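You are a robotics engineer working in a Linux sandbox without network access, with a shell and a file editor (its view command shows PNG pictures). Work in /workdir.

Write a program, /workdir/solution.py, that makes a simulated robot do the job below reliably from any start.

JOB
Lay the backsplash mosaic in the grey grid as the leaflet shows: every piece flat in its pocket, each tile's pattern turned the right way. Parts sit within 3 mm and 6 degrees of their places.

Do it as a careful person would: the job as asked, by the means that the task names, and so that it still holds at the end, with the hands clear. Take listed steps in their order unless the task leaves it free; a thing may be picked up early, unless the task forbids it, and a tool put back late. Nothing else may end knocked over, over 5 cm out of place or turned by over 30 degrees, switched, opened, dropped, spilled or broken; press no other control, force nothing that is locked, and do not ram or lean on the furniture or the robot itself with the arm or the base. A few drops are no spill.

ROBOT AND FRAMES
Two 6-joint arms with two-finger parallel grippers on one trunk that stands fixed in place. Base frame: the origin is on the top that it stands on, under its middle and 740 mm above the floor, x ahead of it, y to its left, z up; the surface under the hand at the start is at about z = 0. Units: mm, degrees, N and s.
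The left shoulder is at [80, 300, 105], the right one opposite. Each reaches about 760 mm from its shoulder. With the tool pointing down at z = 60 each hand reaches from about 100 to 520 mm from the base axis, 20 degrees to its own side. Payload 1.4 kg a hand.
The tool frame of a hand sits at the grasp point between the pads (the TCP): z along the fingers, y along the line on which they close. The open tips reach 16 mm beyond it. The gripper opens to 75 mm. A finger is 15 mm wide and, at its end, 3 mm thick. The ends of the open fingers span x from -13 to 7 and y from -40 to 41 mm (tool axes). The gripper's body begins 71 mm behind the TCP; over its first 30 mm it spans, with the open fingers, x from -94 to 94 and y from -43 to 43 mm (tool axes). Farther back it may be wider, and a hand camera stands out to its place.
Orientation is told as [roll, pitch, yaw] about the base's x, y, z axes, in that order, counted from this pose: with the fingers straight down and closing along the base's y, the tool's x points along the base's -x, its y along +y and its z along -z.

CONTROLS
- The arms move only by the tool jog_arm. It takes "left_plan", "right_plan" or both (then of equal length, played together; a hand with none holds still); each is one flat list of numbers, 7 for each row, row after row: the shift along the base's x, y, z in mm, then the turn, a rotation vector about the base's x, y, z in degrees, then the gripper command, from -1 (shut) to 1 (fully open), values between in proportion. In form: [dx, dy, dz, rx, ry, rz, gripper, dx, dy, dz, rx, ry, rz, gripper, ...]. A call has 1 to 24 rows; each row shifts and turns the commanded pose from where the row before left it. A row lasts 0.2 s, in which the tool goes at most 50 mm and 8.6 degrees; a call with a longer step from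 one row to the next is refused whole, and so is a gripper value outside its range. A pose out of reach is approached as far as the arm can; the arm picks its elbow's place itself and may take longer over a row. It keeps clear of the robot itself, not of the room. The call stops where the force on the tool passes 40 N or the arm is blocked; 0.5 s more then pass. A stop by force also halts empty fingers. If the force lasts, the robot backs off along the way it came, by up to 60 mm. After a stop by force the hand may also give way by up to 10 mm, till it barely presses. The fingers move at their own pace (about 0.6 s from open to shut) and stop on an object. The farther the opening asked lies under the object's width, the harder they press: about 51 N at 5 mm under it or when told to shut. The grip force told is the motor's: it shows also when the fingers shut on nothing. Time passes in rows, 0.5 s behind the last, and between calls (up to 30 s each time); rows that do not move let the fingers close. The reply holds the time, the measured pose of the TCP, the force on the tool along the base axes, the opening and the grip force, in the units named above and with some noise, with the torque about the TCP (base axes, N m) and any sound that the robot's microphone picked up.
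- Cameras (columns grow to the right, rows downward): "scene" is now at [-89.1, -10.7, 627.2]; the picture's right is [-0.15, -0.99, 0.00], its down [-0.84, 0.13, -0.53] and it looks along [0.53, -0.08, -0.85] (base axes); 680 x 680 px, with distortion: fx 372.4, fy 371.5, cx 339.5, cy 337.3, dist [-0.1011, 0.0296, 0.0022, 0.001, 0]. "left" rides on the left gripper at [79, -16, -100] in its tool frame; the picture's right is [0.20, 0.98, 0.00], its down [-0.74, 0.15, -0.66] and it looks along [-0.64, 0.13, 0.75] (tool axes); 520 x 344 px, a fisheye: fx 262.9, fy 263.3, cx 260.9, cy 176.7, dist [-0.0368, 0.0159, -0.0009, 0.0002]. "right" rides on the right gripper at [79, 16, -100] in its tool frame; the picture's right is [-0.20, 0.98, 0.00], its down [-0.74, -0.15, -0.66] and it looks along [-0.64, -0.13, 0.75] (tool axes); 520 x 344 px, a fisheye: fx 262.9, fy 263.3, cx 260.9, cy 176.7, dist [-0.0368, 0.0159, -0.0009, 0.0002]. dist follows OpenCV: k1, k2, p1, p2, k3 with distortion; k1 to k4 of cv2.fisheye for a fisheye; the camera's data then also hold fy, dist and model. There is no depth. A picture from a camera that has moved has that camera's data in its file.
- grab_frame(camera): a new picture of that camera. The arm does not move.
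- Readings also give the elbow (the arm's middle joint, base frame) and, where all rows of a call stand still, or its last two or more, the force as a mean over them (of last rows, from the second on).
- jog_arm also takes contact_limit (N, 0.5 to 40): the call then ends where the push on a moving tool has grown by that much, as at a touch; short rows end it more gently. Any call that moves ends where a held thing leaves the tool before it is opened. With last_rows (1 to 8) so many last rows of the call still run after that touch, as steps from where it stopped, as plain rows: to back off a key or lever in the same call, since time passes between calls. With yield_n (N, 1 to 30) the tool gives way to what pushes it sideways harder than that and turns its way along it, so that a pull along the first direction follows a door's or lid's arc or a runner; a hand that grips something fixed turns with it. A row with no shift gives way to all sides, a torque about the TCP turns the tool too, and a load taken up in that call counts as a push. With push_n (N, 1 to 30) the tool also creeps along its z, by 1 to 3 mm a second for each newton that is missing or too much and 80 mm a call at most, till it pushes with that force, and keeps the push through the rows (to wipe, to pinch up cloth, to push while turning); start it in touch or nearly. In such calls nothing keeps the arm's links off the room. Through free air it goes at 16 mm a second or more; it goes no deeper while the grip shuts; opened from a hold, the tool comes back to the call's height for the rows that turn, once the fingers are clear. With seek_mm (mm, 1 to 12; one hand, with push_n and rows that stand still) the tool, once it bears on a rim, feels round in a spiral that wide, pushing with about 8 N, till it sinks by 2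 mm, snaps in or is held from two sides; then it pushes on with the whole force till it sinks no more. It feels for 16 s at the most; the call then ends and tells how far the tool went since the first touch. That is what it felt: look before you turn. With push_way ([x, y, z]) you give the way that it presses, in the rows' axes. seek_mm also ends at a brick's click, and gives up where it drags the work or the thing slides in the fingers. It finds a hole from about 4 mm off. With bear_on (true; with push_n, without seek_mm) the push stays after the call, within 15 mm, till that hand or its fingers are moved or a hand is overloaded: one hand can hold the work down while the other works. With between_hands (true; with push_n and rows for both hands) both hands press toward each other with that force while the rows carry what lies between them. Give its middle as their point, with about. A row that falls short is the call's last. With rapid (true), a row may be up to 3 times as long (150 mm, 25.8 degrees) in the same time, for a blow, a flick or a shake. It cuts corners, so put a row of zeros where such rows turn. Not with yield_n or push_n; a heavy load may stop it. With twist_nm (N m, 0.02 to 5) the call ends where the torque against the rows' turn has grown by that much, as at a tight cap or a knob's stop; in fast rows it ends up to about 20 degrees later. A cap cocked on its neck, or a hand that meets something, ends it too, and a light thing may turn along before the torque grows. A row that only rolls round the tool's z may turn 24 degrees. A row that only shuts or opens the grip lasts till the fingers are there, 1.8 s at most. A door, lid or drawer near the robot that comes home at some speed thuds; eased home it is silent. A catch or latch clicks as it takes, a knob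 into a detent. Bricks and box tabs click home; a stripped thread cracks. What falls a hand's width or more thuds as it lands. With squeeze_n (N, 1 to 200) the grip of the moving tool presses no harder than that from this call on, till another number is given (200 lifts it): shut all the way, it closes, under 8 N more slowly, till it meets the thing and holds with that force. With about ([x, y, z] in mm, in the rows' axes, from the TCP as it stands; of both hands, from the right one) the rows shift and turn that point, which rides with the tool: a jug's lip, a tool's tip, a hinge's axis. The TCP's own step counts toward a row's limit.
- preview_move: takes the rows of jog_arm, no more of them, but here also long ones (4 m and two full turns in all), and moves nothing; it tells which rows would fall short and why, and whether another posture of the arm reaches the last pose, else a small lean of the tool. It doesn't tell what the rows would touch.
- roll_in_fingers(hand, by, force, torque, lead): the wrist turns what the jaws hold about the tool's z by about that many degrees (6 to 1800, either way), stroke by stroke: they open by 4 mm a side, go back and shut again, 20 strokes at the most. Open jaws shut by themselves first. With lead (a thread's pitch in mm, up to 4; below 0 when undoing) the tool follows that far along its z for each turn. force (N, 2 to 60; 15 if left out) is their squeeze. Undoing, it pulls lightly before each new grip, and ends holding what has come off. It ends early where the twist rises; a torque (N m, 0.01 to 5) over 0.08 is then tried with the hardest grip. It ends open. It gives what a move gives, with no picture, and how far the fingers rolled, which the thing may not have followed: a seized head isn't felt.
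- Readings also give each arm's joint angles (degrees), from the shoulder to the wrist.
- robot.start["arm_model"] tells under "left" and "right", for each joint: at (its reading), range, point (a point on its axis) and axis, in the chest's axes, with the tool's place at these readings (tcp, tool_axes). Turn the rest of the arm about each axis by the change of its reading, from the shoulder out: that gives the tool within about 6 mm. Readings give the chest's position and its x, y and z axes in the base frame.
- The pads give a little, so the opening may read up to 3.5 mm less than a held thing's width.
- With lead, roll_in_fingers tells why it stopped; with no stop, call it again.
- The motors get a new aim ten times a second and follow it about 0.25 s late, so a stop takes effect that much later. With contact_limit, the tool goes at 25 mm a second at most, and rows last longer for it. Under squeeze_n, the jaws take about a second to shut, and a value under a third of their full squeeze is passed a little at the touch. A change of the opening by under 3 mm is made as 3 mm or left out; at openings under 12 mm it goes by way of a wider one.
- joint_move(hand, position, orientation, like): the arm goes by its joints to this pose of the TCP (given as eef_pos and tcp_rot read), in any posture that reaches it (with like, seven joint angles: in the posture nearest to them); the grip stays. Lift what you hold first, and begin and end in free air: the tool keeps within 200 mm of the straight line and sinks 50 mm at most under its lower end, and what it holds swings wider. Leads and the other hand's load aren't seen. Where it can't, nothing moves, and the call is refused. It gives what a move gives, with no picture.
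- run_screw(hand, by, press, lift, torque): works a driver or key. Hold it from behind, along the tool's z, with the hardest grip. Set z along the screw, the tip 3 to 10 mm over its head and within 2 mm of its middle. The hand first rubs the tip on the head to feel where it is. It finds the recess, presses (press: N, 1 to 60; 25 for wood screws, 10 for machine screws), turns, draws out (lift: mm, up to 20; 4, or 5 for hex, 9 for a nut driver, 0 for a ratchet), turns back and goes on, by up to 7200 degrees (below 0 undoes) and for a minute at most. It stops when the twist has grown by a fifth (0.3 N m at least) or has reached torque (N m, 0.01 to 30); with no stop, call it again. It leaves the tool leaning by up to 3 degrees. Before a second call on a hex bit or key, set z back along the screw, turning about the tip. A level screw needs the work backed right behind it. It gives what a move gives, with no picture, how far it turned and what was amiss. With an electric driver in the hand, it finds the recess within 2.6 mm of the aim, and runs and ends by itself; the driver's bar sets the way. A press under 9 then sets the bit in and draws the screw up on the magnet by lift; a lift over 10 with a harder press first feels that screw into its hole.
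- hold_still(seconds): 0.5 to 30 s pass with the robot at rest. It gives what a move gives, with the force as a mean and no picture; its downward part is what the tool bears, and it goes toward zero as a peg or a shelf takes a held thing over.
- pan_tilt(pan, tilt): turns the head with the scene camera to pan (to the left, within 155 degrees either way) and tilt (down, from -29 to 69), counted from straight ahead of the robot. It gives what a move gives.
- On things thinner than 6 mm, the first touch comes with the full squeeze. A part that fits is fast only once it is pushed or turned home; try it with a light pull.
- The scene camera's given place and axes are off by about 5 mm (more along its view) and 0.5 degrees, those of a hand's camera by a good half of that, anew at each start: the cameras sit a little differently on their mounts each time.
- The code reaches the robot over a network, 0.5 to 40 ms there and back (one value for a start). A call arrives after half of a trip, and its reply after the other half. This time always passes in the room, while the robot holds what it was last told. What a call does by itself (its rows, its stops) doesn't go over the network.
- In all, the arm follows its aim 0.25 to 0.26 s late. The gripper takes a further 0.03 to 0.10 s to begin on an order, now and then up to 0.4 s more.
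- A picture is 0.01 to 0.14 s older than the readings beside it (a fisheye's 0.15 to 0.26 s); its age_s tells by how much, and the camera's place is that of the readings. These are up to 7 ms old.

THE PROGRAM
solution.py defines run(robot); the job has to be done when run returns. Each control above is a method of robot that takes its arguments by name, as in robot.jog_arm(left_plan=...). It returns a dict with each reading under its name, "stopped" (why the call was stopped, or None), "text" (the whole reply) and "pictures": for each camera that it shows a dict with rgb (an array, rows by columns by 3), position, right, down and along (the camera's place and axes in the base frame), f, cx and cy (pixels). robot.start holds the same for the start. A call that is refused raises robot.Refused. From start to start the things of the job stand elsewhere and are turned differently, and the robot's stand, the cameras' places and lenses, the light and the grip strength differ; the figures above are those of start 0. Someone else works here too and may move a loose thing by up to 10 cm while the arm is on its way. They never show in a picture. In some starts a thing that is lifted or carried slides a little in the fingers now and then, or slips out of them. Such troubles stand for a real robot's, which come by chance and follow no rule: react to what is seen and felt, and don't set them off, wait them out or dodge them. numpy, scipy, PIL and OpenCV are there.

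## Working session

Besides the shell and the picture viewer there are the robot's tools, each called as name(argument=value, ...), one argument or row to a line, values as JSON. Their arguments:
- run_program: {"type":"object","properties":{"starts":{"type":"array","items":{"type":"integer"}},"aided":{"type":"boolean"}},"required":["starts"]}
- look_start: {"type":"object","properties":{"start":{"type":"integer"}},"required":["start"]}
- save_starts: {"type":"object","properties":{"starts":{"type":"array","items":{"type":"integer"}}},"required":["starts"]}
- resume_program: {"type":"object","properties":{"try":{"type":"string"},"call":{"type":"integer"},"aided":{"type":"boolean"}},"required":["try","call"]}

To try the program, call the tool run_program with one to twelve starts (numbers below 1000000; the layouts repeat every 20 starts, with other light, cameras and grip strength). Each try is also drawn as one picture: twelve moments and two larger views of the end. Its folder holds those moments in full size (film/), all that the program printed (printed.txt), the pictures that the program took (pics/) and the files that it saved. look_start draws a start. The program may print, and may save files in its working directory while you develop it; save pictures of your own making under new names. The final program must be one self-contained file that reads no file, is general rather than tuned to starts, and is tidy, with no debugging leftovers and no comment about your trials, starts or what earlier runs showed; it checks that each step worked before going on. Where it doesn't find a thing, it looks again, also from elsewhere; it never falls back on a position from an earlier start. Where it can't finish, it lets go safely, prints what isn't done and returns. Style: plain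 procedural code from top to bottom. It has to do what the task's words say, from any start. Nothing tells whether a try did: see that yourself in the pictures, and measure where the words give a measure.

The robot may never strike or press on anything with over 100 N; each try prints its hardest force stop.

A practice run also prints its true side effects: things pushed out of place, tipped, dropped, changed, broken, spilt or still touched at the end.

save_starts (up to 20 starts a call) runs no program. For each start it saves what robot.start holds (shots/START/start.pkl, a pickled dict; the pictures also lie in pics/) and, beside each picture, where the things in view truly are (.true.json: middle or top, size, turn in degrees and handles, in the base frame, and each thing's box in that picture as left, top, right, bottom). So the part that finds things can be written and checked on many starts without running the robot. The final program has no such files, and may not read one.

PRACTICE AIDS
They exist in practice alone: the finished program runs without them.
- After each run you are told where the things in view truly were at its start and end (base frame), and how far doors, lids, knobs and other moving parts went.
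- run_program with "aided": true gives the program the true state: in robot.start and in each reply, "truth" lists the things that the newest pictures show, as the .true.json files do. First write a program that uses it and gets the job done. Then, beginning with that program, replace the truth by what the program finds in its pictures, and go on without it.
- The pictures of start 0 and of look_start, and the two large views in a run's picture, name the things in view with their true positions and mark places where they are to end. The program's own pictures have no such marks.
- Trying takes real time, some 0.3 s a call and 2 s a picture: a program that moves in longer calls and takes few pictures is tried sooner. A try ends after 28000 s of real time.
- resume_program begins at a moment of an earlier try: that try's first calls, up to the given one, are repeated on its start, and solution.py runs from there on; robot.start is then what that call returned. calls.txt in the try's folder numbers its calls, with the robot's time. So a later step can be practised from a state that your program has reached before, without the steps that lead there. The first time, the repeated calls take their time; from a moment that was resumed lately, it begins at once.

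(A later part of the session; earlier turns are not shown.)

```bash
cd /workdir; sed -n 400,800p src/d_job.py
```

```text
def direct_plans(job, pocket):
    """Ways to fill a pocket, with the piece that suits it when all of its kind are shared out."""
    kind = pocket['kind']
    candidates = [piece for piece in loose(job) if piece['kind'] == kind]
    pockets = [pocket] + [p for p in job['pockets'] if p['kind'] == kind and not p['piece'] and p is not pocket]
    picks = [grip_costs(job, piece, True) for piece in candidates]
    drops = [grip_costs(job, p, False) for p in pockets]

    def pairings(pick, drop):
        return [(a + b, key, end[2] - key[2]) for (key, a), (end, b) in product(pick.items(), drop.items())
                if key[:2] == end[:2] and (end[2] - key[2]) % SYMMETRY[kind] == 0]

    table = [[pairings(pick, drop) for pick in picks] for drop in drops]
    costs = np.array([[min(min(ways)[0], 200) if ways else 300 for ways in row] for row in table])
    plans = []
    for index, piece in enumerate(candidates):
        rest = np.delete(costs[1:], index, axis=1)
        for cost, key, turn in table[0][index]:
            target = pocket['pose'] @ level_pose((0, 0, 0), turn)
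            plans.append(make_plan(job, cost + rest[linear_sum_assignment(rest)].sum(), piece, key,
                                   target=target, end=target @ grip_of(kind, key[2], key[1])))
    return plans


def free_spots(job, piece):
    """The nearest free places where a piece of this size has lain; for a corner piece also the middle row of tiles."""
    kind, rest = upright(piece['kind']), others(job, piece)[2:]
    spots = [dict(spot, kind=kind) for spot in job['spots']
             if SIZE[spot['kind']] == SIZE[kind] and not any(overlap(spot, other) for other in rest)]
    spots.sort(key=lambda spot: np.linalg.norm((spot['pose'] - piece['pose'])[:2, 3]))
    tiles = [pocket['pose'] for pocket in job['pockets'][4:8] if pocket['piece'] and kind == 'corner']
    return spots[:4 - len(tiles)] + [dict(kind=kind, pose=raised(tile, SIZE[kind][2])) for tile in tiles]


def tipping(costs):
    """Those of the grips on a toppled piece with which the hand leans far over its top."""
    return {key: cost for key, cost in costs.items() if grip_of('toppled', key[2], key[1])[0, 2] < -0.3}


def relay_plans(job, piece):
    """Ways to set a piece down at a free spot.

    A toppled piece is taken with the hand leaning over its top and let go with it leaning the other way, so that it
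    tips upright. Where the hand can't lean so, the piece is first laid down turned another way.
    """
    picks, ways, toppled = grip_costs(job, piece, True), [], piece['kind'] == 'toppled'
    for spot in free_spots(job, piece):
        pairs = product((tipping(picks) if toppled else picks).items(), grip_costs(job, spot, False).items())
        ways += [(a + b, key, spot, end) for (key, a), (end, b) in pairs
                 if end[0] == key[0] and (abs(end[1] - key[1]) >= 60 if toppled else end[1] == key[1])]
        for turn in (0, 90, 180, 270) if toppled else ():
            lying = dict(kind='toppled', pose=spot['pose'] @ level_pose((0, 0, SIZE['toppled'][2] - SIZE['corner'][2]), turn))
            drops = grip_costs(job, lying, False)
            onward = 25 + min(tipping(drops).values(), default=np.inf)
            ways += [(picks[key] + drops[key] + onward, key, lying, key) for key in drops if key in picks and onward < np.inf]
    return [make_plan(job, cost, piece, key, target=None, spot=spot, end=spot['pose'] @ grip_of(spot['kind'], end[2], end[1]))
            for cost, key, spot, end in ways]


def allowed(job, plan):
    """Ask the robot whether it can stand at the plan's poses without meeting itself."""
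    arm = plan['arm']
    make_room(job, arm)
    for pose in (approach(job, plan['piece'], plan['grip'])[2], plan['end']):
        above, down = solve(arm, raised(pose, HOVER)), solve(arm, pose)
        keys = list(np.linspace(arm['aim'], above, 13)[1:]) + [down]
        try:
            text = job['robot'].preview_move(**rows_through(arm, keys)[0])['text']
        except job['robot'].Refused:
            return False
        if 'fall short' in text:
            print('   preview', plan['tag'], text[:200])  # DEBUG
            return False
    return True


def choose_plan(job, pocket):
    """The best thing to do next for a pocket, or None. Pieces that lie in the grid or on others are taken first."""
    def in_the_way(piece):
        return in_grid(job, piece) or any(overlap(piece, p) > 0.1 for p in loose(job) if p is not piece)

    candidates = [piece for piece in loose(job) if overlap(piece, pocket) > 0.1]
    candidates = candidates or list(filter(in_the_way, loose(job, pocket['kind']))) or loose(job, pocket['kind'])
    plans = [plan for plan in direct_plans(job, pocket) if any(plan['piece'] is piece for piece in candidates)]
    for piece in [None] + candidates:
        for plan in sorted(relay_plans(job, piece) if piece else plans, key=lambda plan: plan['cost'])[:20]:
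            if allowed(job, plan):
                return plan
    return None


# ---------------------------------------------------------------- handling a piece

def holds(arm, piece):
    return -3.8 < arm['gap'] - SIZE[piece['kind']][1] < 1


def standing_on(piece, tool, level):
    """This pose of the tool, raised or lowered so that its load comes down to this level."""
    return raised(tool, level - apply(tool @ inverse(piece['grip']), corners_of(piece['kind']))[:, 2].min())


def vantage(job, arm, kind, tool, height):
    """A pose above a grip from which the camera, which sits off to one side, sees both sides of the piece alike."""
    aside, half = arm['mount'][1, 3], SIZE[kind][1] / 2 - 8
    above, gap = raised(tool, height), wide(job, kind, tool)
    shifted = above @ pose_of((0, np.clip(aside, -half, half) - aside, 0))
    return shifted if strain(job, arm, shifted, gap) < strain(job, arm, above, gap) + 6 else above


def pick(job, arm, piece, grip):
    """Take a piece and lift it. False if it wasn't where it was thought to be, or didn't come along."""
    kind, was, things = piece['kind'], piece['pose'], others(job, piece)
    tool = tool_on(piece, grip)
    rise(job, arm, CARRY + 25)
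    anchor(job, arm)
    if not move(job, arm, vantage(job, arm, kind, tool, max(HOVER, CARRY + 30 - tool[2, 3])), wide(job, kind, tool), 1):
        return False
    if not piece['examined'] or not (kind in CORNERS or in_grid(job, piece) or tilt_of(was) > 3):
        if not locate(job, look(job, arm), piece) and not piece['examined']:
            return False
    change = difference(piece['pose'], was)
    cost, _, tool = approach(job, piece, grip)
    if np.linalg.norm(change[:2]) > 25 or abs(change[5]) > 25 or cost + strain(job, arm, tool, SIZE[kind][1] + 14) == np.inf:
        return False
    gap = wide(job, kind, tool)
    height = 14 + max(0, -finger_room(tool, SIZE[kind][1], gap + 24, things) - 9)
    if not move(job, arm, vantage(job, arm, kind, tool, height), gap, 2):
        return False
    doubt = 0.3 if piece['examined'] and in_grid(job, piece) else 1
    pose, share = refine([look(job, arm)], things, kind, piece['pose'], doubt ** 2 * spread(2, 2, 1 if kind in TILES else 0.2, 0.5, 0.5, 2), (6 * doubt + 0.5, 3, 2, 2))
    print('   close', round(share, 2), difference(pose, piece['pose']), pose[:3, 3], round(tilt_of(pose), 1))  # DEBUG
    if share < 0.5:
        return False
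    piece['pose'] = pose
    cost, opening, tool = approach(job, piece, grip)
    if cost == np.inf or not (move(job, arm, raised(tool, 13), opening) and settle(job, arm, tool, 0.6)):
        return False
    set_fingers(job, arm, 0)
    if not holds(arm, piece):
        print('   empty', arm['gap'])  # DEBUG
        set_fingers(job, arm, opening)
        return False
    if not piece['tried'] and not in_grid(job, piece) and tilt_of(pose) < 3:
        job['spots'].append(dict(kind=kind, pose=level_pose(pose[:3, 3], yaw_of(pose))))
    # The pads centre and square the piece; along them it stays as it lay.
    off = difference(inverse(tool_pose(arm)) @ pose, inverse(grip))
    in_hand = motion_about(inverse(grip)[:3, 3], off * (1, 0, 1, 0, 1, 0)) @ inverse(grip)
    arm['held'], piece['grip'], piece['taken'], piece['source'] = piece, inverse(in_hand), inverse(in_hand), pose
    return move(job, arm, standing_on(piece, tool_pose(arm), max(CARRY, pose[2, 3] + 3)))


def see_in_hand(job, arm, view, anew=False):
    """Measure how the held piece sits between the fingers. False if it is gone or can't be made out.

    Anew, it is also looked for where it would be after sliding.
    """
    piece, tool = arm['held'], tool_pose(arm)
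    if not holds(arm, piece):
        return False
    kind, was, about_tips = piece['kind'], inverse(piece['taken']), np.eye(6)
    about_tips[:3, 3:] = np.radians(np.cross(np.eye(3), was[:3, 3] - TIP)).T
    axes = np.kron(np.eye(2), tool[:3, :3]) @ about_tips

    def fit(slide, sigmas, reaches):
        guess = tool @ motion_about(np.array(TIP), np.array([slide[0], 0, slide[1], 0, slide[2], 0])) @ was
        guess = slid_to_end(view, kind, guess) if kind in STRIPS else guess
        pose, share = refine([view], others(job, piece), kind, guess, axes @ sigmas @ axes.T, reaches)
        return slid_to_end(view, kind, pose) if kind in STRIPS else pose, share

    if kind in CORNERS:
        # Little shows of a black piece between black fingers, so only a clearly better fit counts.
        pose, share = fit((0, 0, 0), spread(1.5, 0.3, 0.2, 0.5, 1, 0.3), ()) if anew else (None, 0)
        if anew: print('   hand', round(share, 2), round(fit((0, 0, 0), spread(0.2, 0.3, 0.2, 0.5, 1, 0.3), ())[1], 2), difference(inverse(tool) @ pose, was), 'gap', arm['gap'])  # DEBUG
        if share > 0.55 and share > fit((0, 0, 0), spread(0.2, 0.3, 0.2, 0.5, 1, 0.3), ())[1] + 0.1:
            piece['pose'], piece['grip'] = pose, inverse(pose) @ tool
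        return True
    depth = (1.2 if anew else 0.6) if kind in TILES else 0.2
    pose, share = fit((0, 0, 0), spread(1.5, 0.3, depth, 0.5, 1, 0.3), (6, 4, 2, 2))
    print('   hand', anew, round(share, 2), difference(inverse(tool) @ pose, was), 'gap', arm['gap'])  # DEBUG
    if anew and share < 0.75:
        fits = [fit(slide, spread(3, 0.3, 2, 0.5, 6, 0.3), (8, 6, 4, 2, 2)) for slide in product((0, -6, 6), (0, 4), (0, -12, 12))]
        pose, share = max(fits + [(pose, share + 0.15)], key=lambda fitted: fitted[1])
        print('   slid?', round(share, 2), difference(inverse(tool) @ pose, was))  # DEBUG
    # A share of nought means that no edge stands out against this background, which tells nothing new.
    seen = share > (0.55 if kind in TILES else 0.4)
    if seen:
        piece['pose'], piece['grip'] = pose, inverse(pose) @ tool
        piece['taken'] = piece['grip'] if anew else piece['taken']
    return seen or share == 0


def miss_of(kind, pose, target):
    """How far a piece's lower corners lie from their places in the pocket: along it, across it and above it."""
    return apply(inverse(target) @ turned_towards(pose, target, SYMMETRY[kind]), corners_of(kind)) - corners_of(kind)


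def play_used(kind, pose, target):
    """The share of the pocket's play that a piece at this pose takes up."""
    play = (1.4, 1.4) if kind in TILES else (1.4, 2.2) if kind in STRIPS else (2.2, 2.2)
    return np.max(np.abs(miss_of(kind, pose, target)[:, :2]) / play)


def lower(job, arm, target):
    """Bring the held piece down to just over its pocket, steering by the camera. False if that couldn't be done."""
    piece = arm['held']
    kind = piece['kind']
    if not (move(job, arm, raised(target @ piece['grip'], max(15, SIZE[kind][2] + 2)), rest=2) and see_in_hand(job, arm, look(job, arm))):
        return False
    for attempt in range(6):
        height = max(5, release_height(job, piece, target @ piece['grip']))
        if not settle(job, arm, raised(target @ piece['grip'], height), 0.45 if kind in TILES else 0.55):
            return False
        view = look(job, arm)
        if not (see_in_hand(job, arm, view) and view['located']):
            return False
        miss = miss_of(kind, piece['pose'], target); print('   servo', miss[:, :2].mean(0), np.abs(miss[:, :2]).max(0), miss[:, 2], round(height, 1))  # DEBUG
        if play_used(kind, piece['pose'], target) < 0.5 + 0.07 * attempt:
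            return True
        # Down here, between its neighbours, a piece has no room for a large correction.
        if np.abs(miss_of(kind, piece['pose'], target)[:, :2]).max() > 3:
            return False
    return False


def let_go(job, arm, air):
    piece, arm['held'] = arm['held'], None
    set_fingers(job, arm, SIZE[piece['kind']][1] + air)


def place(job, arm, target):
    """Carry the held piece over its pocket, lower it and let go. False if that couldn't be done."""
    piece = arm['held']
    true_target, target = target, target @ pose_of(OFFSETS.pop(0)) if OFFSETS else target  # DEBUG
    for attempt in range(3):
        rise(job, arm, standing_on(piece, tool_pose(arm), CARRY)[2, 3])
        if attempt:
            anchor(job, arm)
        if not (holds(arm, piece) and move(job, arm, standing_on(piece, target @ piece['grip'], CARRY), rest=2)):
            return False
        seen = see_in_hand(job, arm, look(job, arm), True)
        if seen and strain(job, arm, target @ piece['grip'], arm['gap']) < np.inf and lower(job, arm, target):
            let_go(job, arm, 4)
            piece['pose'] = target
            piece['pose'] = true_target  # DEBUG
            return True
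    return False


def set_down(job, arm, tool, spot):
    """Set the held piece down with this pose of the tool, so that it comes to lie as the spot tells."""
    piece = arm['held']
    ground = apply(spot['pose'], corners_of(spot['kind']))[:, 2].min()
    for pose, level in ((tool_pose(arm), CARRY), (tool, CARRY), (tool, ground + 8), (tool, ground + 1)):
        if not (holds(arm, piece) and move(job, arm, standing_on(piece, pose, level), rest=1)):
            break
    if holds(arm, piece):
        let_go(job, arm, 8)
        turn = yaw_of(inverse(spot['pose']) @ piece['pose'])
        piece.update(kind=spot['kind'], pose=spot['pose'] @ level_pose((0, 0, 0), turn))


def carry_out(job, plan):
    """Move a piece as planned. However that goes, the hand ends empty, and the piece's pose is the best guess."""
    arm, piece = plan['arm'], plan['piece']
    picked = pick(job, arm, piece, plan['grip'])
    picked = picked and drop_test(job, arm, plan)  # DEBUG
    if picked and plan['target'] is None:
        set_down(job, arm, plan['end'], plan['spot'])
    elif picked:
        place(job, arm, plan['target'])
    if arm['held'] and holds(arm, piece):
        print('   PUT BACK')  # DEBUG
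        set_down(job, arm, piece['source'] @ piece['grip'], dict(kind=piece['kind'], pose=piece['source']))
    if arm['held']:
        print('   FALLEN', piece['pose'][:3, 3], arm['gap'])  # DEBUG
        arm['held'] = None
        piece['pose'] = level_pose(np.r_[piece['pose'][:2, 3], STAND + SIZE[piece['kind']][2]], yaw_of(piece['pose']))
    piece['tried'].append(plan['key'])


def lies_in(piece, pocket):
    """Whether a piece lies flat in a pocket, turned the right way."""
    poses = pocket['kind'], piece['pose'], pocket['pose']
    heights = miss_of(*poses)[:, 2]
    print('   SEAT', piece['kind'], round(play_used(*poses), 2), miss_of(*poses)[:, :2].mean(0), heights)  # DEBUG
    flat = max(np.ptp(heights), *np.abs(heights)) < (3.2 if pocket['kind'] in STRIPS else 2.5)
    return piece['kind'] == pocket['kind'] and flat and play_used(*poses) < 1.6


def rub_home(job, plan, radius):
    """Press the fingertips on a tile that rides on a rib, and slide it in circles until it drops in."""
    arm, grip, target = plan['arm'], plan['grip'], plan['target']
    touch = target @ pose_of(-apply(grip, TIP) * (0, 0, 1) + (0, 0, 6.5 * np.hypot(grip[2, 0], grip[2, 1]))) @ grip
    off = (plan['piece']['pose'] - target)[:3, 3]
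    make_room(job, arm)
    if not (move(job, arm, raised(touch, 30), 22) and move(job, arm, raised(pose_of(off) @ touch, 7), rest=2)):
        return
    first = np.arctan2(-off[1], -off[0])
    shifts = [off + (0, 0, 2), off, off - (0, 0, 2), (0, 0, off[2] - 2)]
    shifts += [(size * np.cos(first + angle), size * np.sin(first + angle), z) for angle, size, z in zip(
        np.linspace(0, 4 * np.pi, 17), radius * np.minimum(np.linspace(2, 0, 17), 1), np.linspace(off[2] - 2, -1.5, 17))]
    aims = [solve(arm, pose_of(shift) @ touch, arm['q']) for shift in shifts]
    if all(aim is not None for aim in aims):
        jog(job, arm, [aim + 0.5 * arm['bias'] for aim in aims], 1)
        print('   rubbed', difference(tool_pose(arm), touch), arm['force'])  # DEBUG


def fill(job, pocket):
    """One attempt to fill a pocket."""
    kind = pocket['kind']
    if missing(job, kind):
        survey(job, [kind])
    # From afar, a corner piece that stands can't be told from one that lies on its side.
    for piece in loose(job, kind):
        if kind in CORNERS and not piece['examined']:
            examine(job, piece)
    plan = choose_plan(job, pocket)
    if plan:
        print(pocket['name'], plan['tag'], 'relay' * (plan['target'] is None), plan['piece']['pose'][:2, 3].round(), 't', job['time'], '#', job['shots'])  # DEBUG
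        carry_out(job, plan)
        pocket['plan'] = pocket['plan'] if plan['target'] is None else plan
    else:
        print('NO PLAN', pocket['name'])  # DEBUG
    for piece in [plan['piece']] if plan else loose(job, kind):
        for radius in (5, 6.5, 8, None):
            if not examine(job, piece):
                break
            if lies_in(piece, pocket):
                flat = level_pose(np.r_[piece['pose'][:2, 3], pocket['pose'][2, 3]], yaw_of(piece['pose']))
                piece['pose'], piece['pocket'], pocket['piece'] = flat, pocket, piece
                return
            if not (radius and kind in TILES and pocket['plan'] and play_used(kind, piece['pose'], pocket['pose']) < 6):
                break
            rub_home(job, dict(pocket['plan'], piece=piece), radius)


def verify(job):
    """Look the mosaic over, and strike off the pieces that don't lie in their pockets after all."""
    views = [look(job, arm) for arm in ready_arms(job) for _ in tour(job, arm, 3)]
    for pocket in (pocket for pocket in job['pockets'] if pocket['piece']):
        piece = pocket['piece']
        pose, share = refine(views, others(job, piece), piece['kind'], piece['pose'], spread(2, 2, 2, 3, 3, 3), (4, 3, 2, 2))
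        print('verify', pocket['name'], round(share, 2))  # DEBUG
        if share < 0.7 or not lies_in(dict(piece, pose=pose), pocket):
            piece['pocket'] = pocket['piece'] = None
            if examine(job, piece) and lies_in(piece, pocket):
                piece['pocket'], pocket['piece'] = pocket, piece


def run(robot):
    job = dict(robot=robot, arms=[make_arm(robot.start, name) for name in ('left', 'right')],
               things=[], doubts=[], spots=[])
    begin_notes(job)  # DEBUG
    if not find_grid(job):
        print('Not done: the grid was not found.')
        return
    grid = job['things'][0]['pose']
    job['pockets'] = [dict(kind=kind, name=f'{kind} piece at ({x}, {y})', piece=None, plan=None,
                           pose=grid @ level_pose((x, y, SIZE[kind][2]), yaw))
                      for step in STEPS for kind, x, y, yaw in step]
    survey(job, SIZE)
    setup_test(job)  # DEBUG
    for arm in job['arms']:
        arm['ready'] = calibrate(job, arm) or calibrate(job, arm)
    for _ in range(2):
        for pocket in job['pockets']:
            if SKIP([p is pocket for p in job['pockets']].index(True)): continue  # DEBUG
            for _ in range(7):
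                if _ >= ATTEMPTS: break  # DEBUG
                if not pocket['piece']:
                    fill(job, pocket)
        verify(job)
        if all(pocket['piece'] for pocket in job['pockets']):
            break
        if all(p['piece'] or SKIP(i) for i, p in enumerate(job['pockets'])): break  # DEBUG
    make_room(job, None)
    for pocket in job['pockets']:
        if not pocket['piece']:
            print(f"Not done: the {pocket['name']} of the grid isn't laid.")
```

```bash
cd /workdir; cat src/b_vision.py
```

```text
# ---------------------------------------------------------------- pictures

def view_of(picture):
    """A picture with the pose that its camera reports and a map of the pixels that can be used."""
    pose = pose_with_axes(picture['position'], [picture['right'], picture['down'], picture['along']])
    image = picture['rgb'].astype(np.float32)
    return dict(picture, pose=pose, image=image, clear=np.ones(image.shape[:2], np.uint8))


def project(view, points):
    """Pixels of points of the base frame. Points far outside the view land off the picture."""
    x, y, z = np.moveaxis(apply(inverse(view['pose']), points), -1, 0)
    k, off_axis = view['dist'], np.hypot(x, y) + 1e-9
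    if view['model'] == 'fisheye':
        angle = np.minimum(np.arctan2(off_axis, z), 1.5)
        scale = angle * np.polyval([k[3], k[2], k[1], k[0], 1], angle ** 2) / off_axis
        u, v = x * scale, y * scale
    else:
        z = np.maximum(z, off_axis / 2)
        x, y = x / z, y / z
        r2 = x * x + y * y
        scale = np.polyval([k[4], k[1], k[0], 1], r2)
        u = x * scale + 2 * k[2] * x * y + k[3] * (r2 + 2 * x * x)
        v = y * scale + 2 * k[3] * x * y + k[2] * (r2 + 2 * y * y)
    return np.stack([view['f'] * u + view['cx'], view['fy'] * v + view['cy']], -1)


def sample(image, pixels, method=cv2.INTER_LINEAR):
    return cv2.remap(image, pixels.astype(np.float32), None, method)


def disc(radius):
    return cv2.getStructuringElement(cv2.MORPH_ELLIPSE, (2 * radius + 1, 2 * radius + 1))


@lru_cache(64)
def finger_hulls(gap):
    """Points all over each convex part of the two fingers, in tool axes."""
    parts = [(np.array(part) + (0, gap / 2, 0)) * (1, side, 1) for part in FINGER_PARTS for side in (-1, 1)]
    return [filled(part, 3) for part in parts]


def mask_hand(view, mount, gap):
    """Strike the fingers, the gripper and the fisheye's dark corners from the usable pixels."""
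    hidden = np.zeros_like(view['clear'])
    for points in finger_hulls(gap):
        pixels = project(dict(view, pose=mount), points).round().astype(np.int32)
        cv2.fillConvexPoly(hidden, cv2.convexHull(pixels), 1)
    rows, columns = np.indices(hidden.shape)
    hidden[(np.hypot(columns - view['cx'], rows - view['cy']) > view['f']) | (rows > view['cy'] + 105)] = 1
    hidden[:1], hidden[:, :1], hidden[:, -1:] = 1, 1, 1
    view['clear'] = 1 - cv2.dilate(hidden, disc(3))


def tones(colours):
    """Brightness and two hues on a log scale, where light and colour cast only add a constant."""
    mix = np.array([[0.2, 0.2, 0.2], [1, -1, 0], [0.35, 0.35, -0.7]])
    return (np.log(np.maximum(colours, 0) + 15) @ mix.T).astype(np.float32)


def strip_faults(view, kind, pose):
    """In how many ways this isn't such a strip: it is whiter than either side, and goes on as far as its kind does."""
    along = np.r_[8:70:12, SIZE['long'][0] / 2 - np.array([12, 9, 6])]
    rows = [[(side * x, y, 0) for x in along] for y in (0, -24, 24) for side in (-1, 1)]
    pixels = project(view, apply(pose, rows))
    middle, left, right = tones(sample(view['image'], pixels))[..., 2].reshape(3, 2, -1)
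    clear = sample(view['clear'], pixels, cv2.INTER_NEAREST).reshape(3, 2, -1) > 0
    goes_on = np.median(middle[:, -3:], 1) < np.median(middle[:, :-3]) + 0.08
    whiter = (np.minimum(left, right) > middle + 0.04)[clear.all(0)]
    return np.where(clear[0, :, -3:].all(1), goes_on != (kind == 'long'), 0.2).sum() + (whiter.sum() < 0.4 * len(whiter))


def strip_brightness(view, kind, pose):
    """By how much a strip's top is brighter than what lies beside it."""
    rows = [[(x, y, 0) for x in np.linspace(-0.45, 0.45, 20) * SIZE[kind][0]] for y in (0, -24, 24)]
    pixels = project(view, apply(pose, rows))
    brightness = tones(sample(view['image'], pixels))[..., 0]
    clear = sample(view['clear'], pixels, cv2.INTER_NEAREST) > 0
    top, beside = brightness[0][clear[0]], brightness[1:][clear[1:]]
    return np.median(top) - np.median(beside) if len(top) and len(beside) else 0


def slid_to_end(view, kind, pose):
    """A strip's pose slid along itself until its near end fits the picture.

    The brightness falls in two steps there: from the top to the end face, and from that to the dark grid.
    """
    side, slides, fit = np.sign(apply(inverse(pose), view['pose'][:3, 3])[0]), np.arange(-12, 12, 0.2), 0
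    for z, weight in ((-0.4, 1), (-13.5, 2)):
        rows = [[(side * (SIZE[kind][0] / 2 - 0.2 + slide), y, z) for slide in slides] for y in range(-4, 5, 2)]
        pixels = project(view, apply(pose, rows))
        fall = -gaussian_filter1d(tones(sample(view['image'], pixels))[..., 0].mean(0), 2, order=1)
        fit = fit + weight * np.maximum(fall, 0) ** 0.7 * (pixels[..., 1].min(0) > 5)
    return pose @ pose_of((side * slides[np.argmax(fit)], 0, 0))


def search(view, kind, centre, radius):
    """Level poses near the centre at which the picture looks like a thing of this kind: (score, pose), best first."""
    size = 2 * np.array(GRID_OUTSIDE) if kind == 'grid' else SIZE[kind][:2]
    length, eye = np.hypot(*size), view['pose'][:3, 3]
    step = 1.5 if kind in CORNERS else 2 if kind in TILES else 3 if kind in STRIPS else 5
    margin, reach = 5 if kind in CORNERS else 4, int(radius / step)
    half = int((length / 2 + 15) / step) + margin

    def plane(n):
        return np.asarray(centre) + step * np.moveaxis(np.mgrid[-n:n + 1, -n:n + 1, 0:1], 0, -1)[:, :, 0]

    def spectrum(a):
        return rfft2(a.astype(np.float32), shape, axes=(0, 1))

    def sums(product):
        return irfft2(product, shape, axes=(0, 1))[:2 * reach + 1, :2 * reach + 1]

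    pixels = project(view, plane(half + reach))
    shape = (next_fast_len(len(pixels), True),) * 2
    blur = max(0.3, 0.4 * step * view['f'] / np.linalg.norm(eye - centre))
    image = tones(sample(cv2.GaussianBlur(view['image'], None, blur), pixels))
    clear = sample(view['clear'], pixels, cv2.INTER_NEAREST)
    f_clear, f_image = spectrum(clear), spectrum(clear[..., None] * image)
    f_square = spectrum(clear * (image ** 2).sum(2))
    rays = unit(plane(half) - eye).reshape(-1, 3)
    yaws = np.arange(0, SYMMETRY[kind], 15 if length < 100 else 3) - 90
    scores = []
    for yaw in yaws:
        who, colour, _ = trace(eye, rays, [dict(kind=kind, pose=level_pose(centre, yaw))])
        body = (who == 0).astype(np.uint8).reshape(2 * half + 1, -1)
        weight = body + cv2.dilate(body, disc(margin))
        model = tones(cv2.GaussianBlur(colour.reshape(*body.shape, 3), None, 0.6))
        f_weight, f_model = spectrum(weight).conj(), spectrum(weight[..., None] * model).conj()
        count = np.maximum(sums(f_clear * f_weight), 1)
        seen, expected = sums(f_image * f_weight[..., None]), sums(f_clear[..., None] * f_model)
        both = sums((f_image * f_model).sum(2)) - (seen * expected).sum(2) / count
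        in_image = sums(f_square * f_weight) - (seen ** 2).sum(2) / count
        in_model = sums(f_clear * spectrum(weight * (model ** 2).sum(2)).conj()) - (expected ** 2).sum(2) / count
        in_model = np.maximum(in_model, 0.1)
        scale = np.sqrt(np.maximum(in_image, 0.15 * in_model) * in_model)
        scores.append(both / scale * np.clip(count / weight.sum() / 0.3 - 1, 0, 1))
    best, turn = np.max(scores, 0).astype(np.float32), yaws[np.argmax(scores, 0)]
    peaks = np.argwhere((best >= cv2.dilate(best, disc(3))) & (best > 0.35))
    found = [(float(best[i, j]), level_pose(plane(reach)[i, j], turn[i, j])) for i, j in peaks]
    if kind in STRIPS:
        found = [(score - 0.25 * strip_faults(view, kind, pose), pose) for score, pose in found]
    return sorted(found, key=lambda match: -match[0])[:6]


def edge_pixels(view, points, ways, across):
    """Pixels of edge samples, and the edges' normals in the picture on the side of 'across'."""
    pixels = project(view, points)
    tangent = unit(project(view, points + 0.2 * ways) - pixels)
    normal = np.c_[-tangent[:, 1], tangent[:, 0]]
    return pixels, normal * np.sign(((project(view, points + 0.2 * across) - pixels) * normal).sum(1))[:, None]


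def edge_samples(eye, thing):
    """A thing's edge samples in the base frame: point, direction, depth in its box, trust, and whether it is a rib's."""
    samples, pose = outline(thing['kind']), thing['pose']
    points, ways, bulge = apply(pose, samples[:, :3]), samples[:, 3:6] @ pose[:3, :3].T, samples[:, 6:9] @ pose[:3, :3].T
    # A rounded edge is seen where the rays graze it, or else as a crease along its middle.
    across, radius = unit(np.cross(points - eye, ways)), np.linalg.norm(bulge, axis=1)
    sideways, forward = (across * bulge).sum(1), (np.cross(across, ways) * bulge).sum(1)
    angle = np.degrees(np.arctan2(np.abs(sideways), forward)) * (radius > 0)
    points = points + np.where(angle[:, None] < 45, bulge, across * (np.sign(sideways) * radius)[:, None])
    depth = 0.45 * radius + np.linalg.norm(STRIP_RIM) * (thing['kind'] in STRIPS)
    # A face that is seen very obliquely mirrors the background, so its far edge doesn't show.
    return np.c_[points, ways, depth, samples[:, 9:]][angle < 120]


def visible_edges(view, things, chosen):
    """The edge samples of the chosen things that show in the picture and can't be mistaken for their neighbours."""
    eye = view['pose'][:3, 3]
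    parts = [edge_samples(eye, things[index]) for index in chosen]
    samples = np.c_[np.vstack(parts), np.repeat(chosen, [len(part) for part in parts])]
    samples = samples[sample(view['clear'], project(view, samples[None, :, :3]), cv2.INTER_NEAREST)[0] > 0]
    if len(samples) == 0:
        return dict(points=samples)
    points, ways, (depth, trust, rib, owner) = samples[:, :3], samples[:, 3:6], samples[:, 6:].T
    rays, distance = unit(points - eye), np.linalg.norm(points - eye, axis=1)
    across = np.cross(rays, ways)
    steps = np.array([-5, -2.5, -0.15, 0, 0.15, 2.5, 5])[:, None]
    fan = unit(rays + (steps / view['f'] + np.sign(steps) * depth / distance)[..., None] * unit(across))
    who, colour, far = (a.reshape(7, len(rays), *a.shape[1:]) for a in trace(eye, fan.reshape(-1, 3), things))
    # Beside a piece, the grid's floor lies in shadow.
    colour[(who == 0) & (owner > 0) & (eye[2] + far * fan[..., 2] < RIM - 0.5)] *= 0.5
    change, beside = colour[4] - colour[2], np.diff(colour, axis=0)[[0, 1, 4, 5]]
    contrast = np.linalg.norm(change, axis=1)
    distinct = ((np.linalg.norm(beside[1:3], axis=2) < 0.5 * contrast).all(0)
                & ((beside * change).sum(2) < 0.6 * contrast ** 2).all(0) & (contrast > 40))
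    shows = (far[3] > distance - 4) & (who[[2, 4]] == owner).any(0) & (np.linalg.norm(across, axis=1) > 0.25)
    keep = shows & np.where(rib, (who[1:6] == owner).all(0) & (across[:, 2] < 0.25 * rays[:, 2]), distinct)
    pixels, normal = edge_pixels(view, points[keep], ways[keep], unit(across[keep]))
    trust = trust * np.where((owner > 0) & (len(chosen) > 1), 0.3, 1)
    return dict(points=points[keep], pixels=pixels, normal=normal, trust=trust[keep], rib=rib[keep] > 0,
                owner=owner[keep],  # DEBUG
                before=colour[2][keep], after=colour[4][keep], inner=(who[2] == who[4])[keep])


def measure_edges(view, edges, reach):
    """How far along its normal each edge lies from where it is expected, in pixels, and how strong it is."""
    def slope(profile):
        return (profile[:, 4:] + profile[:, 3:-1] - profile[:, 1:-3] - profile[:, :-4]) / 2

    steps, normal = np.arange(-reach - 2, reach + 2.1, 0.5), edges['normal']
    pixels = edges['pixels'][:, None] + steps[:, None] * normal[:, None]
    tangent = np.c_[-normal[:, 1], normal[:, 0]][:, None]
    profile = np.mean([sample(view['image'], pixels + t * tangent, cv2.INTER_CUBIC) for t in (-1.2, 0, 1.2)], 0)
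    profile, steps, rows = np.maximum(profile, 0), steps[2:-2], np.arange(len(normal))
    before, after = edges['before'], edges['after']
    change = unit(after) - unit(before)
    same_hue = np.linalg.norm(change, axis=1) < 0.16
    plain = same_hue | (np.maximum(before[:, 2], after[:, 2]) > 200)
    change[plain] = (after - before)[plain] * (0.6, 0.8, 1)
    # A rib's flank shows as a dark line, which is a rising edge of the profile's slope.
    rib = edges['rib']
    profile[rib], change[rib] = np.maximum(128 + 5 * gaussian_filter1d(profile[rib], 2.5, axis=1, order=1), 0), 1
    score = (slope(profile) * unit(change)[:, None]).sum(2)
    # Which of a thing's own faces is the brighter depends on the light.
    crease = same_hue & edges['inner'] & ~rib
    score[crease] = np.maximum(score[crease], -0.7 * score[crease])
    middle = score[:, 2:-2]
    peaks = np.where((middle >= score[:, 1:-3]) & (middle > score[:, 3:-1]) & (middle > 3), middle, 0)
    at = np.argmax(peaks * np.exp(-0.5 * (steps[2:-2] / (reach + 0.5)) ** 2), axis=1)
    strength = peaks[rows, at]

    # Blur acts on the light itself, so the exact place is taken with the gamma undone.
    light = slope((profile / 255) ** 2.2)
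    light = (light * unit(light[rows, at + 2])[:, None]).sum(2)
    at = at + 1 + np.argmax([light[rows, at + k] for k in (1, 2, 3)], axis=0)
    a, b, c = light[rows, at - 1], light[rows, at], light[rows, at + 1]
    return steps[at] + np.clip(0.25 * (a - c) / np.minimum(a - 2 * b + c, -1e-9), -0.75, 0.75), strength


def edge_equations(view, edges, reach, pivot):
    """For each edge sample: how it moves with a motion about the pivot, its offset, strength and trust."""
    points = edges['points']
    if len(points) == 0:
        return np.zeros((0, 9))
    moved = project(view, points + 0.1 * np.eye(3)[:, None]) - edges['pixels']
    gradient = (moved * edges['normal']).sum(2).T / 0.1
    offset, strength = measure_edges(view, edges, reach)
    return np.c_[gradient, np.radians(np.cross(points - pivot, gradient)), offset, strength, edges['trust']]


def align(views, edges_after, pivot, covariance, reaches, start=np.zeros(6)):
    """The motion about the pivot that brings a model's edges onto those of the pictures.

    edges_after(view, motion) gives the model's edge samples; the covariance tells how far it may be expected to move.
    Gives the motion, its remaining covariance and the number and share of the edges that were found, or None.
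    """
    x, prior = np.array(start, float), np.linalg.inv(covariance)
    for reach in reaches:
        edges = [edges_after(view, motion_about(pivot, x)) for view in views]
        table = np.vstack([edge_equations(*seen, reach, pivot + x[:3]) for seen in zip(views, edges)])
        if len(table) < 6:
            return None
        design, (offset, strength, trust) = table[:, :6], table[:, 6:].T
        # Neighbouring samples share their errors, hence the large variance of a single one.
        certainty = trust / (0.8 ** 2 + (10 / (strength + 1e-3)) ** 2)
        # From afar, only the clearest edges can be told from their neighbours.
        certainty *= trust == 1 if reach > 6 else 1
        change = np.zeros(6)
        for width in np.geomspace(reach, max(0.6, reach / 4), 5):
            weight = certainty / (1 + ((offset - design @ change) / width) ** 2) ** 2
            information = design.T @ (design * weight[:, None]) + prior
            change = np.linalg.solve(information, design.T @ (weight * offset) - prior @ x)
        x = x + change
    found = (np.abs(offset - design @ change) < 1) & (strength > 0)
    return dict(motion=motion_about(pivot, x), covariance=np.linalg.inv(information), count=int(found.sum()),
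                edges=dict(offset=offset, rest=offset - design @ change, strength=strength, **{k: np.concatenate([e[k] for e in edges if k in e]) for k in ('pixels', 'normal', 'trust')}, view=np.repeat([v.get('number', 0) for v in views], [len(e['points']) for e in edges])), x=x,  # DEBUG
                share=np.average(found, weights=trust))


def align_things(views, things, chosen, pivot, covariance, reaches, start=np.zeros(6)):
    """Align the chosen things as one rigid group, while the others only hide and back them."""
    def edges_after(view, motion):
        moved = [dict(t, pose=motion @ t['pose']) if i in chosen else t for i, t in enumerate(things)]
        return visible_edges(view, moved, chosen)

    return align(views, edges_after, pivot, covariance, reaches, start)


def corner_scores(views, kind, turns, places):
    """How well a corner piece fits the pictures at each of these poses: about 1 where it lies, and below 0.5 elsewhere.

    Its glossy faces mirror their surroundings, so all that is asked is that they are smooth and end at their borders.
    """
    (rows, normals), total, weights = probes(kind), 0, 2 * len(views)
    normals, borders = normals @ turns.transpose(0, 2, 1), rows[:, 0, 1] @ turns.transpose(0, 2, 1) + places[:, None]
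    for view in views:
        facing = (normals * unit(view['pose'][:3, 3] - borders)).sum(2)
        weight = np.clip((facing - 0.15) / 0.35, 0, 1) * (0.3 + 0.7 * np.maximum(normals[..., 2], 0) ** 2)
        guess, border = np.nonzero(weight)
        pixels = project(view, rows[border].reshape(-1, 15, 3) @ turns[guess].transpose(0, 2, 1) + places[guess, None])
        weight = weight[guess, border] * sample(view['clear'], pixels, cv2.INTER_NEAREST).all(1)
        profile = sample(view['tones'], pixels).reshape(-1, 5, 3, 3).mean(2)
        change = np.diff(profile, axis=1) * np.outer((1.25, 1, 1, 1), (27, 10, 14))
        # The rounded rim is mostly brighter than the face.
        change[:, 0, 0] *= np.where(change[:, 0, 0] > 0, 0.6, 1)
        busy = 1 - 1 / (1 + (change ** 2).sum(2))
        total = total + np.bincount(guess, weight * (busy[:, 0] - busy[:, 2:].mean(1)), len(places))
        weights = weights + np.bincount(guess, weight, len(places))
    return 2.7 * total / weights


def align_corner(views, things, kind, pose, covariance):
    """The pose near this one at which a corner piece fits best, and its score, by a random search that narrows down."""
    random, root, half = np.random.default_rng(0), np.linalg.cholesky(covariance), np.array(SIZE[kind]) / 2
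    views = [dict(view, tones=cv2.GaussianBlur(tones(view['image']), None, 0.85)) for view in views]
    # Only on the grid is the height of the ground known well enough to keep the piece above it.
    ground = heights_under(apply(pose, footprint(kind)), things).min()
    ground = ground - 0.2 if ground > BOARD else -np.inf
    stride = np.minimum(0.5, np.array([1.2, 1.2, 1.2, 6, 6, 5]) / np.sqrt(np.diag(covariance)))
    kept, scores = np.zeros((0, 6)), []
    tries = random.normal(size=(600, 6)) @ root.T * np.linspace(0, 1.2, 600)[:, None]
    for step in range(11):
        turns = Rotation.from_rotvec(tries[:, 3:], degrees=True).as_matrix() @ pose[:3, :3]
        height = turns[:, 2, 2] * half[2] + np.abs(turns[:, 2]) @ (half - CORNER_ROUNDING) + CORNER_ROUNDING
        tries[:, 2] = np.maximum(tries[:, 2], ground + height - pose[2, 3])
        unlikely = 0.005 * (np.linalg.solve(root, tries.T) ** 2).sum(0)
        scores = np.r_[scores, corner_scores(views, kind, turns, pose[:3, 3] + tries[:, :3]) - unlikely]
        best = np.argsort(-scores)[:int(3 + 30 * 0.7 ** step)]
        kept, scores = np.vstack([kept, tries])[best], scores[best]
        tries = random.choice(kept, 200) + random.normal(size=(200, 6)) @ root.T * stride * 0.76 ** step
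    return motion_about(pose[:3, 3], kept[0]) @ pose, scores[0]


def find_mount(view, nominal):
    """The camera's true pose on the hand, from the outline of the open fingers, or None."""
    view = dict(view, pose=nominal)
    parts = []
    for side in (-1, 1):
        for a, b, outward in FINGER_EDGES:
            a, b = (np.array([a, b]) + (0, OPEN / 2, 0)) * (1, side, 1)
            samples = line(a, b, 0.3 if a[2] - b[2] > 50 else 1)
            parts.append(np.c_[samples, np.tile((0, side * outward, 0), (len(samples), 1))])
        samples = line((6.02, side * OPEN / 2, 16), (6.02, side * (OPEN / 2 + 2.92), 16), margin=0.95)
        parts.append(np.c_[samples, np.tile((0, 0, 1), (len(samples), 1))])
    samples = np.vstack(parts)
    never = np.zeros(len(samples), bool)

    def edges_after(view, motion):
        points = apply(motion, samples[:, :3])
        pixels, normal = edge_pixels(view, points, samples[:, 3:6], samples[:, 11:])
        return dict(points=points, pixels=pixels, normal=normal, trust=samples[:, 9], rib=never, inner=never,
                    before=np.full(points.shape, 40.0), after=np.full(points.shape, 210.0))

    fit = align([view], edges_after, nominal[:3, 3], spread(3, 3, 3, 0.2, 0.2, 0.2), (20, 14, 8, 5, 3, 2, 2))
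    note('mount', view, fit)  # DEBUG
    return inverse(fit['motion']) @ nominal if fit and fit['share'] > 0.6 else None
```

```bash
cd /workdir; cat dev/debug_head.py dev/build.py dev/u3.py
```

```text
import pickle, sys, time, traceback
np.set_printoptions(precision=2, suppress=True, linewidth=190)
NOTES, JOGS, JOB, ATTEMPTS = [], [], {}, 7
def setup_test(job):
    pass
def begin_notes(job):
    JOB['job'] = job; job['time'] = 0
def drop_test(job, arm, plan):
    share = DROPS.pop(0) if DROPS else None
    if share is None:
        return True
    path = route(job, arm, standing_on(plan['piece'], plan['end'], CARRY)); n = min(len(path) - 1, max(1, int(share * len(path))))
    print('   TEST DROP', share)
    jog(job, arm, path[:n], 0); arm['opening'] = SIZE[plan['piece']['kind']][1] + 12; jog(job, arm, path[n:n + 3], 0)
    set_fingers(job, arm, 0); set_fingers(job, arm, 0)
    return False
def note(tag, view, fit, job=None, arm=None, start=None):
    views = [{k: v for k, v in view.items() if k not in ('rgb', 'image', 'clear')} for view in (view if isinstance(view, list) else [view])]
    view = views[0]
    rec = dict(tag=tag, view=view, views=views, fit=fit, start=start, caller=sys._getframe(2).f_code.co_name)
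    if job:
        rec['things'] = [dict(kind=t['kind'], pose=t['pose'], pocket=bool(t.get('pocket'))) for t in job['things']]
    if arm:
        rec['arm'] = {k: v for k, v in arm.items() if k in ('name', 'q', 'play', 'gap', 'mount', 'errors')}
    if fit:
        rec['fit'] = dict(fit, edges={k: v.astype(np.float32) for k, v in fit['edges'].items() if k in ('pixels', 'normal', 'offset', 'rest', 'strength', 'view', 'trust')})
    NOTES.append(rec)
    if tag in ('grid', 'mount', 'head'):
        print('     #%d' % view.get('number', -1), tag, fit and (round(float(fit['share']), 2), fit['count']), fit and fit['x'])
def note_jog(arm, before, part, reply, arrived):
    arm['force'] = reply[arm['name'] + '_ft_force']; JOB['job']['time'] = reply['time_s']
    JOGS.append(dict(arm=arm['name'], before=before, aim0=arm['aim'], aims=np.array(part), q=arm['q'], gap=arm['gap'], opening=arm['opening'], force=arm['force'], t=reply['time_s'], held=bool(arm['held']), stopped=reply['stopped']))
    if not arrived:
        print('   STOP', str(reply['stopped'])[:90], [l[:150] for l in reply['text'].splitlines() if 'out of reach' in l], part[-1] - arm['q'], tool_pose(arm)[:3, 3], arm['gap'], arm['force'])
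    for line in reply['text'].splitlines():
        if 'sound' in line.lower() or 'heard' in line.lower():
            print('   SOUND', line[:200])
def note_settle(arm, q, way, error):
    JOGS[-1].update(goal=q, way=way, error=error, bias=arm['bias'])
    print('      settle', error, arm['bias'])
_run = run
_print = print
LOG = open('log.txt', 'w')
def print(*a):
    _print(*a, file=LOG, flush=True)
def run(robot):
    t = time.time(); c = time.process_time()
    try:
        _run(robot)
    except SystemExit:
        pass
    except Exception:
        print(traceback.format_exc()); _print(traceback.format_exc()[-600:])
    _print('real', round(time.time() - t), 'cpu', round(time.process_time() - c), 'empty', [i for i, p in enumerate(JOB['job'].get('pockets', [])) if not p['piece'] and not SKIP(i)])
    pickle.dump(NOTES, open('notes.pkl', 'wb')); pickle.dump(JOGS, open('jogs.pkl', 'wb'))
def note_corner(kind, views, things, start, result):
    note(kind, views, None, dict(things=things), start=start); NOTES[-1].update(result=result, caller=sys._getframe(2).f_code.co_name)
    return result
def tell_truth(job, arm, pose, views):
    if not job.get('truth'):
        return
    def near(truth):
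        truth = truth['things'] if isinstance(truth, dict) else truth
        return [t for t in truth if np.linalg.norm(np.array(t.get('centre', (0, 0, 0)))[:2] - pose[:2, 3]) < 22]
    seen = [t for v in views for t in near(v['truth'])][-1:]
    if not seen:
        job['robot'].pan_tilt(pan=150, tilt=-20); job['robot'].hold_still(seconds=0.5)
        for camera in ('scene', 'left' if arm['name'] == 'right' else 'right'):
            job['truth'] = job['robot'].grab_frame(camera=camera).get('truth'); job['shots'] += 1
        seen = near(job['truth'])
    for t in seen:
        print('   TRUTH', *[v for k, v in t.items() if k not in ('box', 'size')])
import glob,sys,re
src=''.join(open(f).read() for f in sorted(glob.glob('/workdir/src/[a-y]_*.py')))
if sys.argv[1]=='clean':
    src=''.join(l for l in src.splitlines(True) if '# DEBUG' not in l)
else:
    src+=open('/workdir/dev/debug_head.py').read()+'SKIP=lambda i:False\nOFFSETS=[]\nDROPS=[]\n'+'\n'.join(sys.argv[2:])+'\n'
compile(src,'x','exec');open('/workdir/solution.py','w').write(src)
import sys;sys.path.insert(0,'dev')
from t6 import *
for s in map(int,sys.argv[1:]):
    job=setup(s);G=job['things'][0]['pose']
    job['things']=job['things'][:2]+[dict(kind=p['kind'],pose=p['pose'],pocket=p) for p in job['pockets'][:14]]
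    for kind in STRIPS:
      for arm in job['arms']:
        out=[]
        for lean in (0,-14,14):
            piece=dict(kind=kind,grip=grip_of(kind,0,lean))
            for yaw in (90,270,0,180):
                best=(np.inf,)
                for x,way in product((0,-35,35),(-1,1)):
                    tool=standing_on(piece,G@level_pose((x,0,25),yaw)@pose_of(turn=(57*way,0,0))@piece['grip'],26)
                    best=min(best,(strain(job,arm,tool,24)+strain(job,arm,raised(tool,30),24),x,way))
                out.append('%.0f%s'%(best[0],'' if len(best)==1 else '(%d,%d)'%best[1:]))
            out.append('|')
        print(s,kind,arm['name'],*out,flush=True)
```

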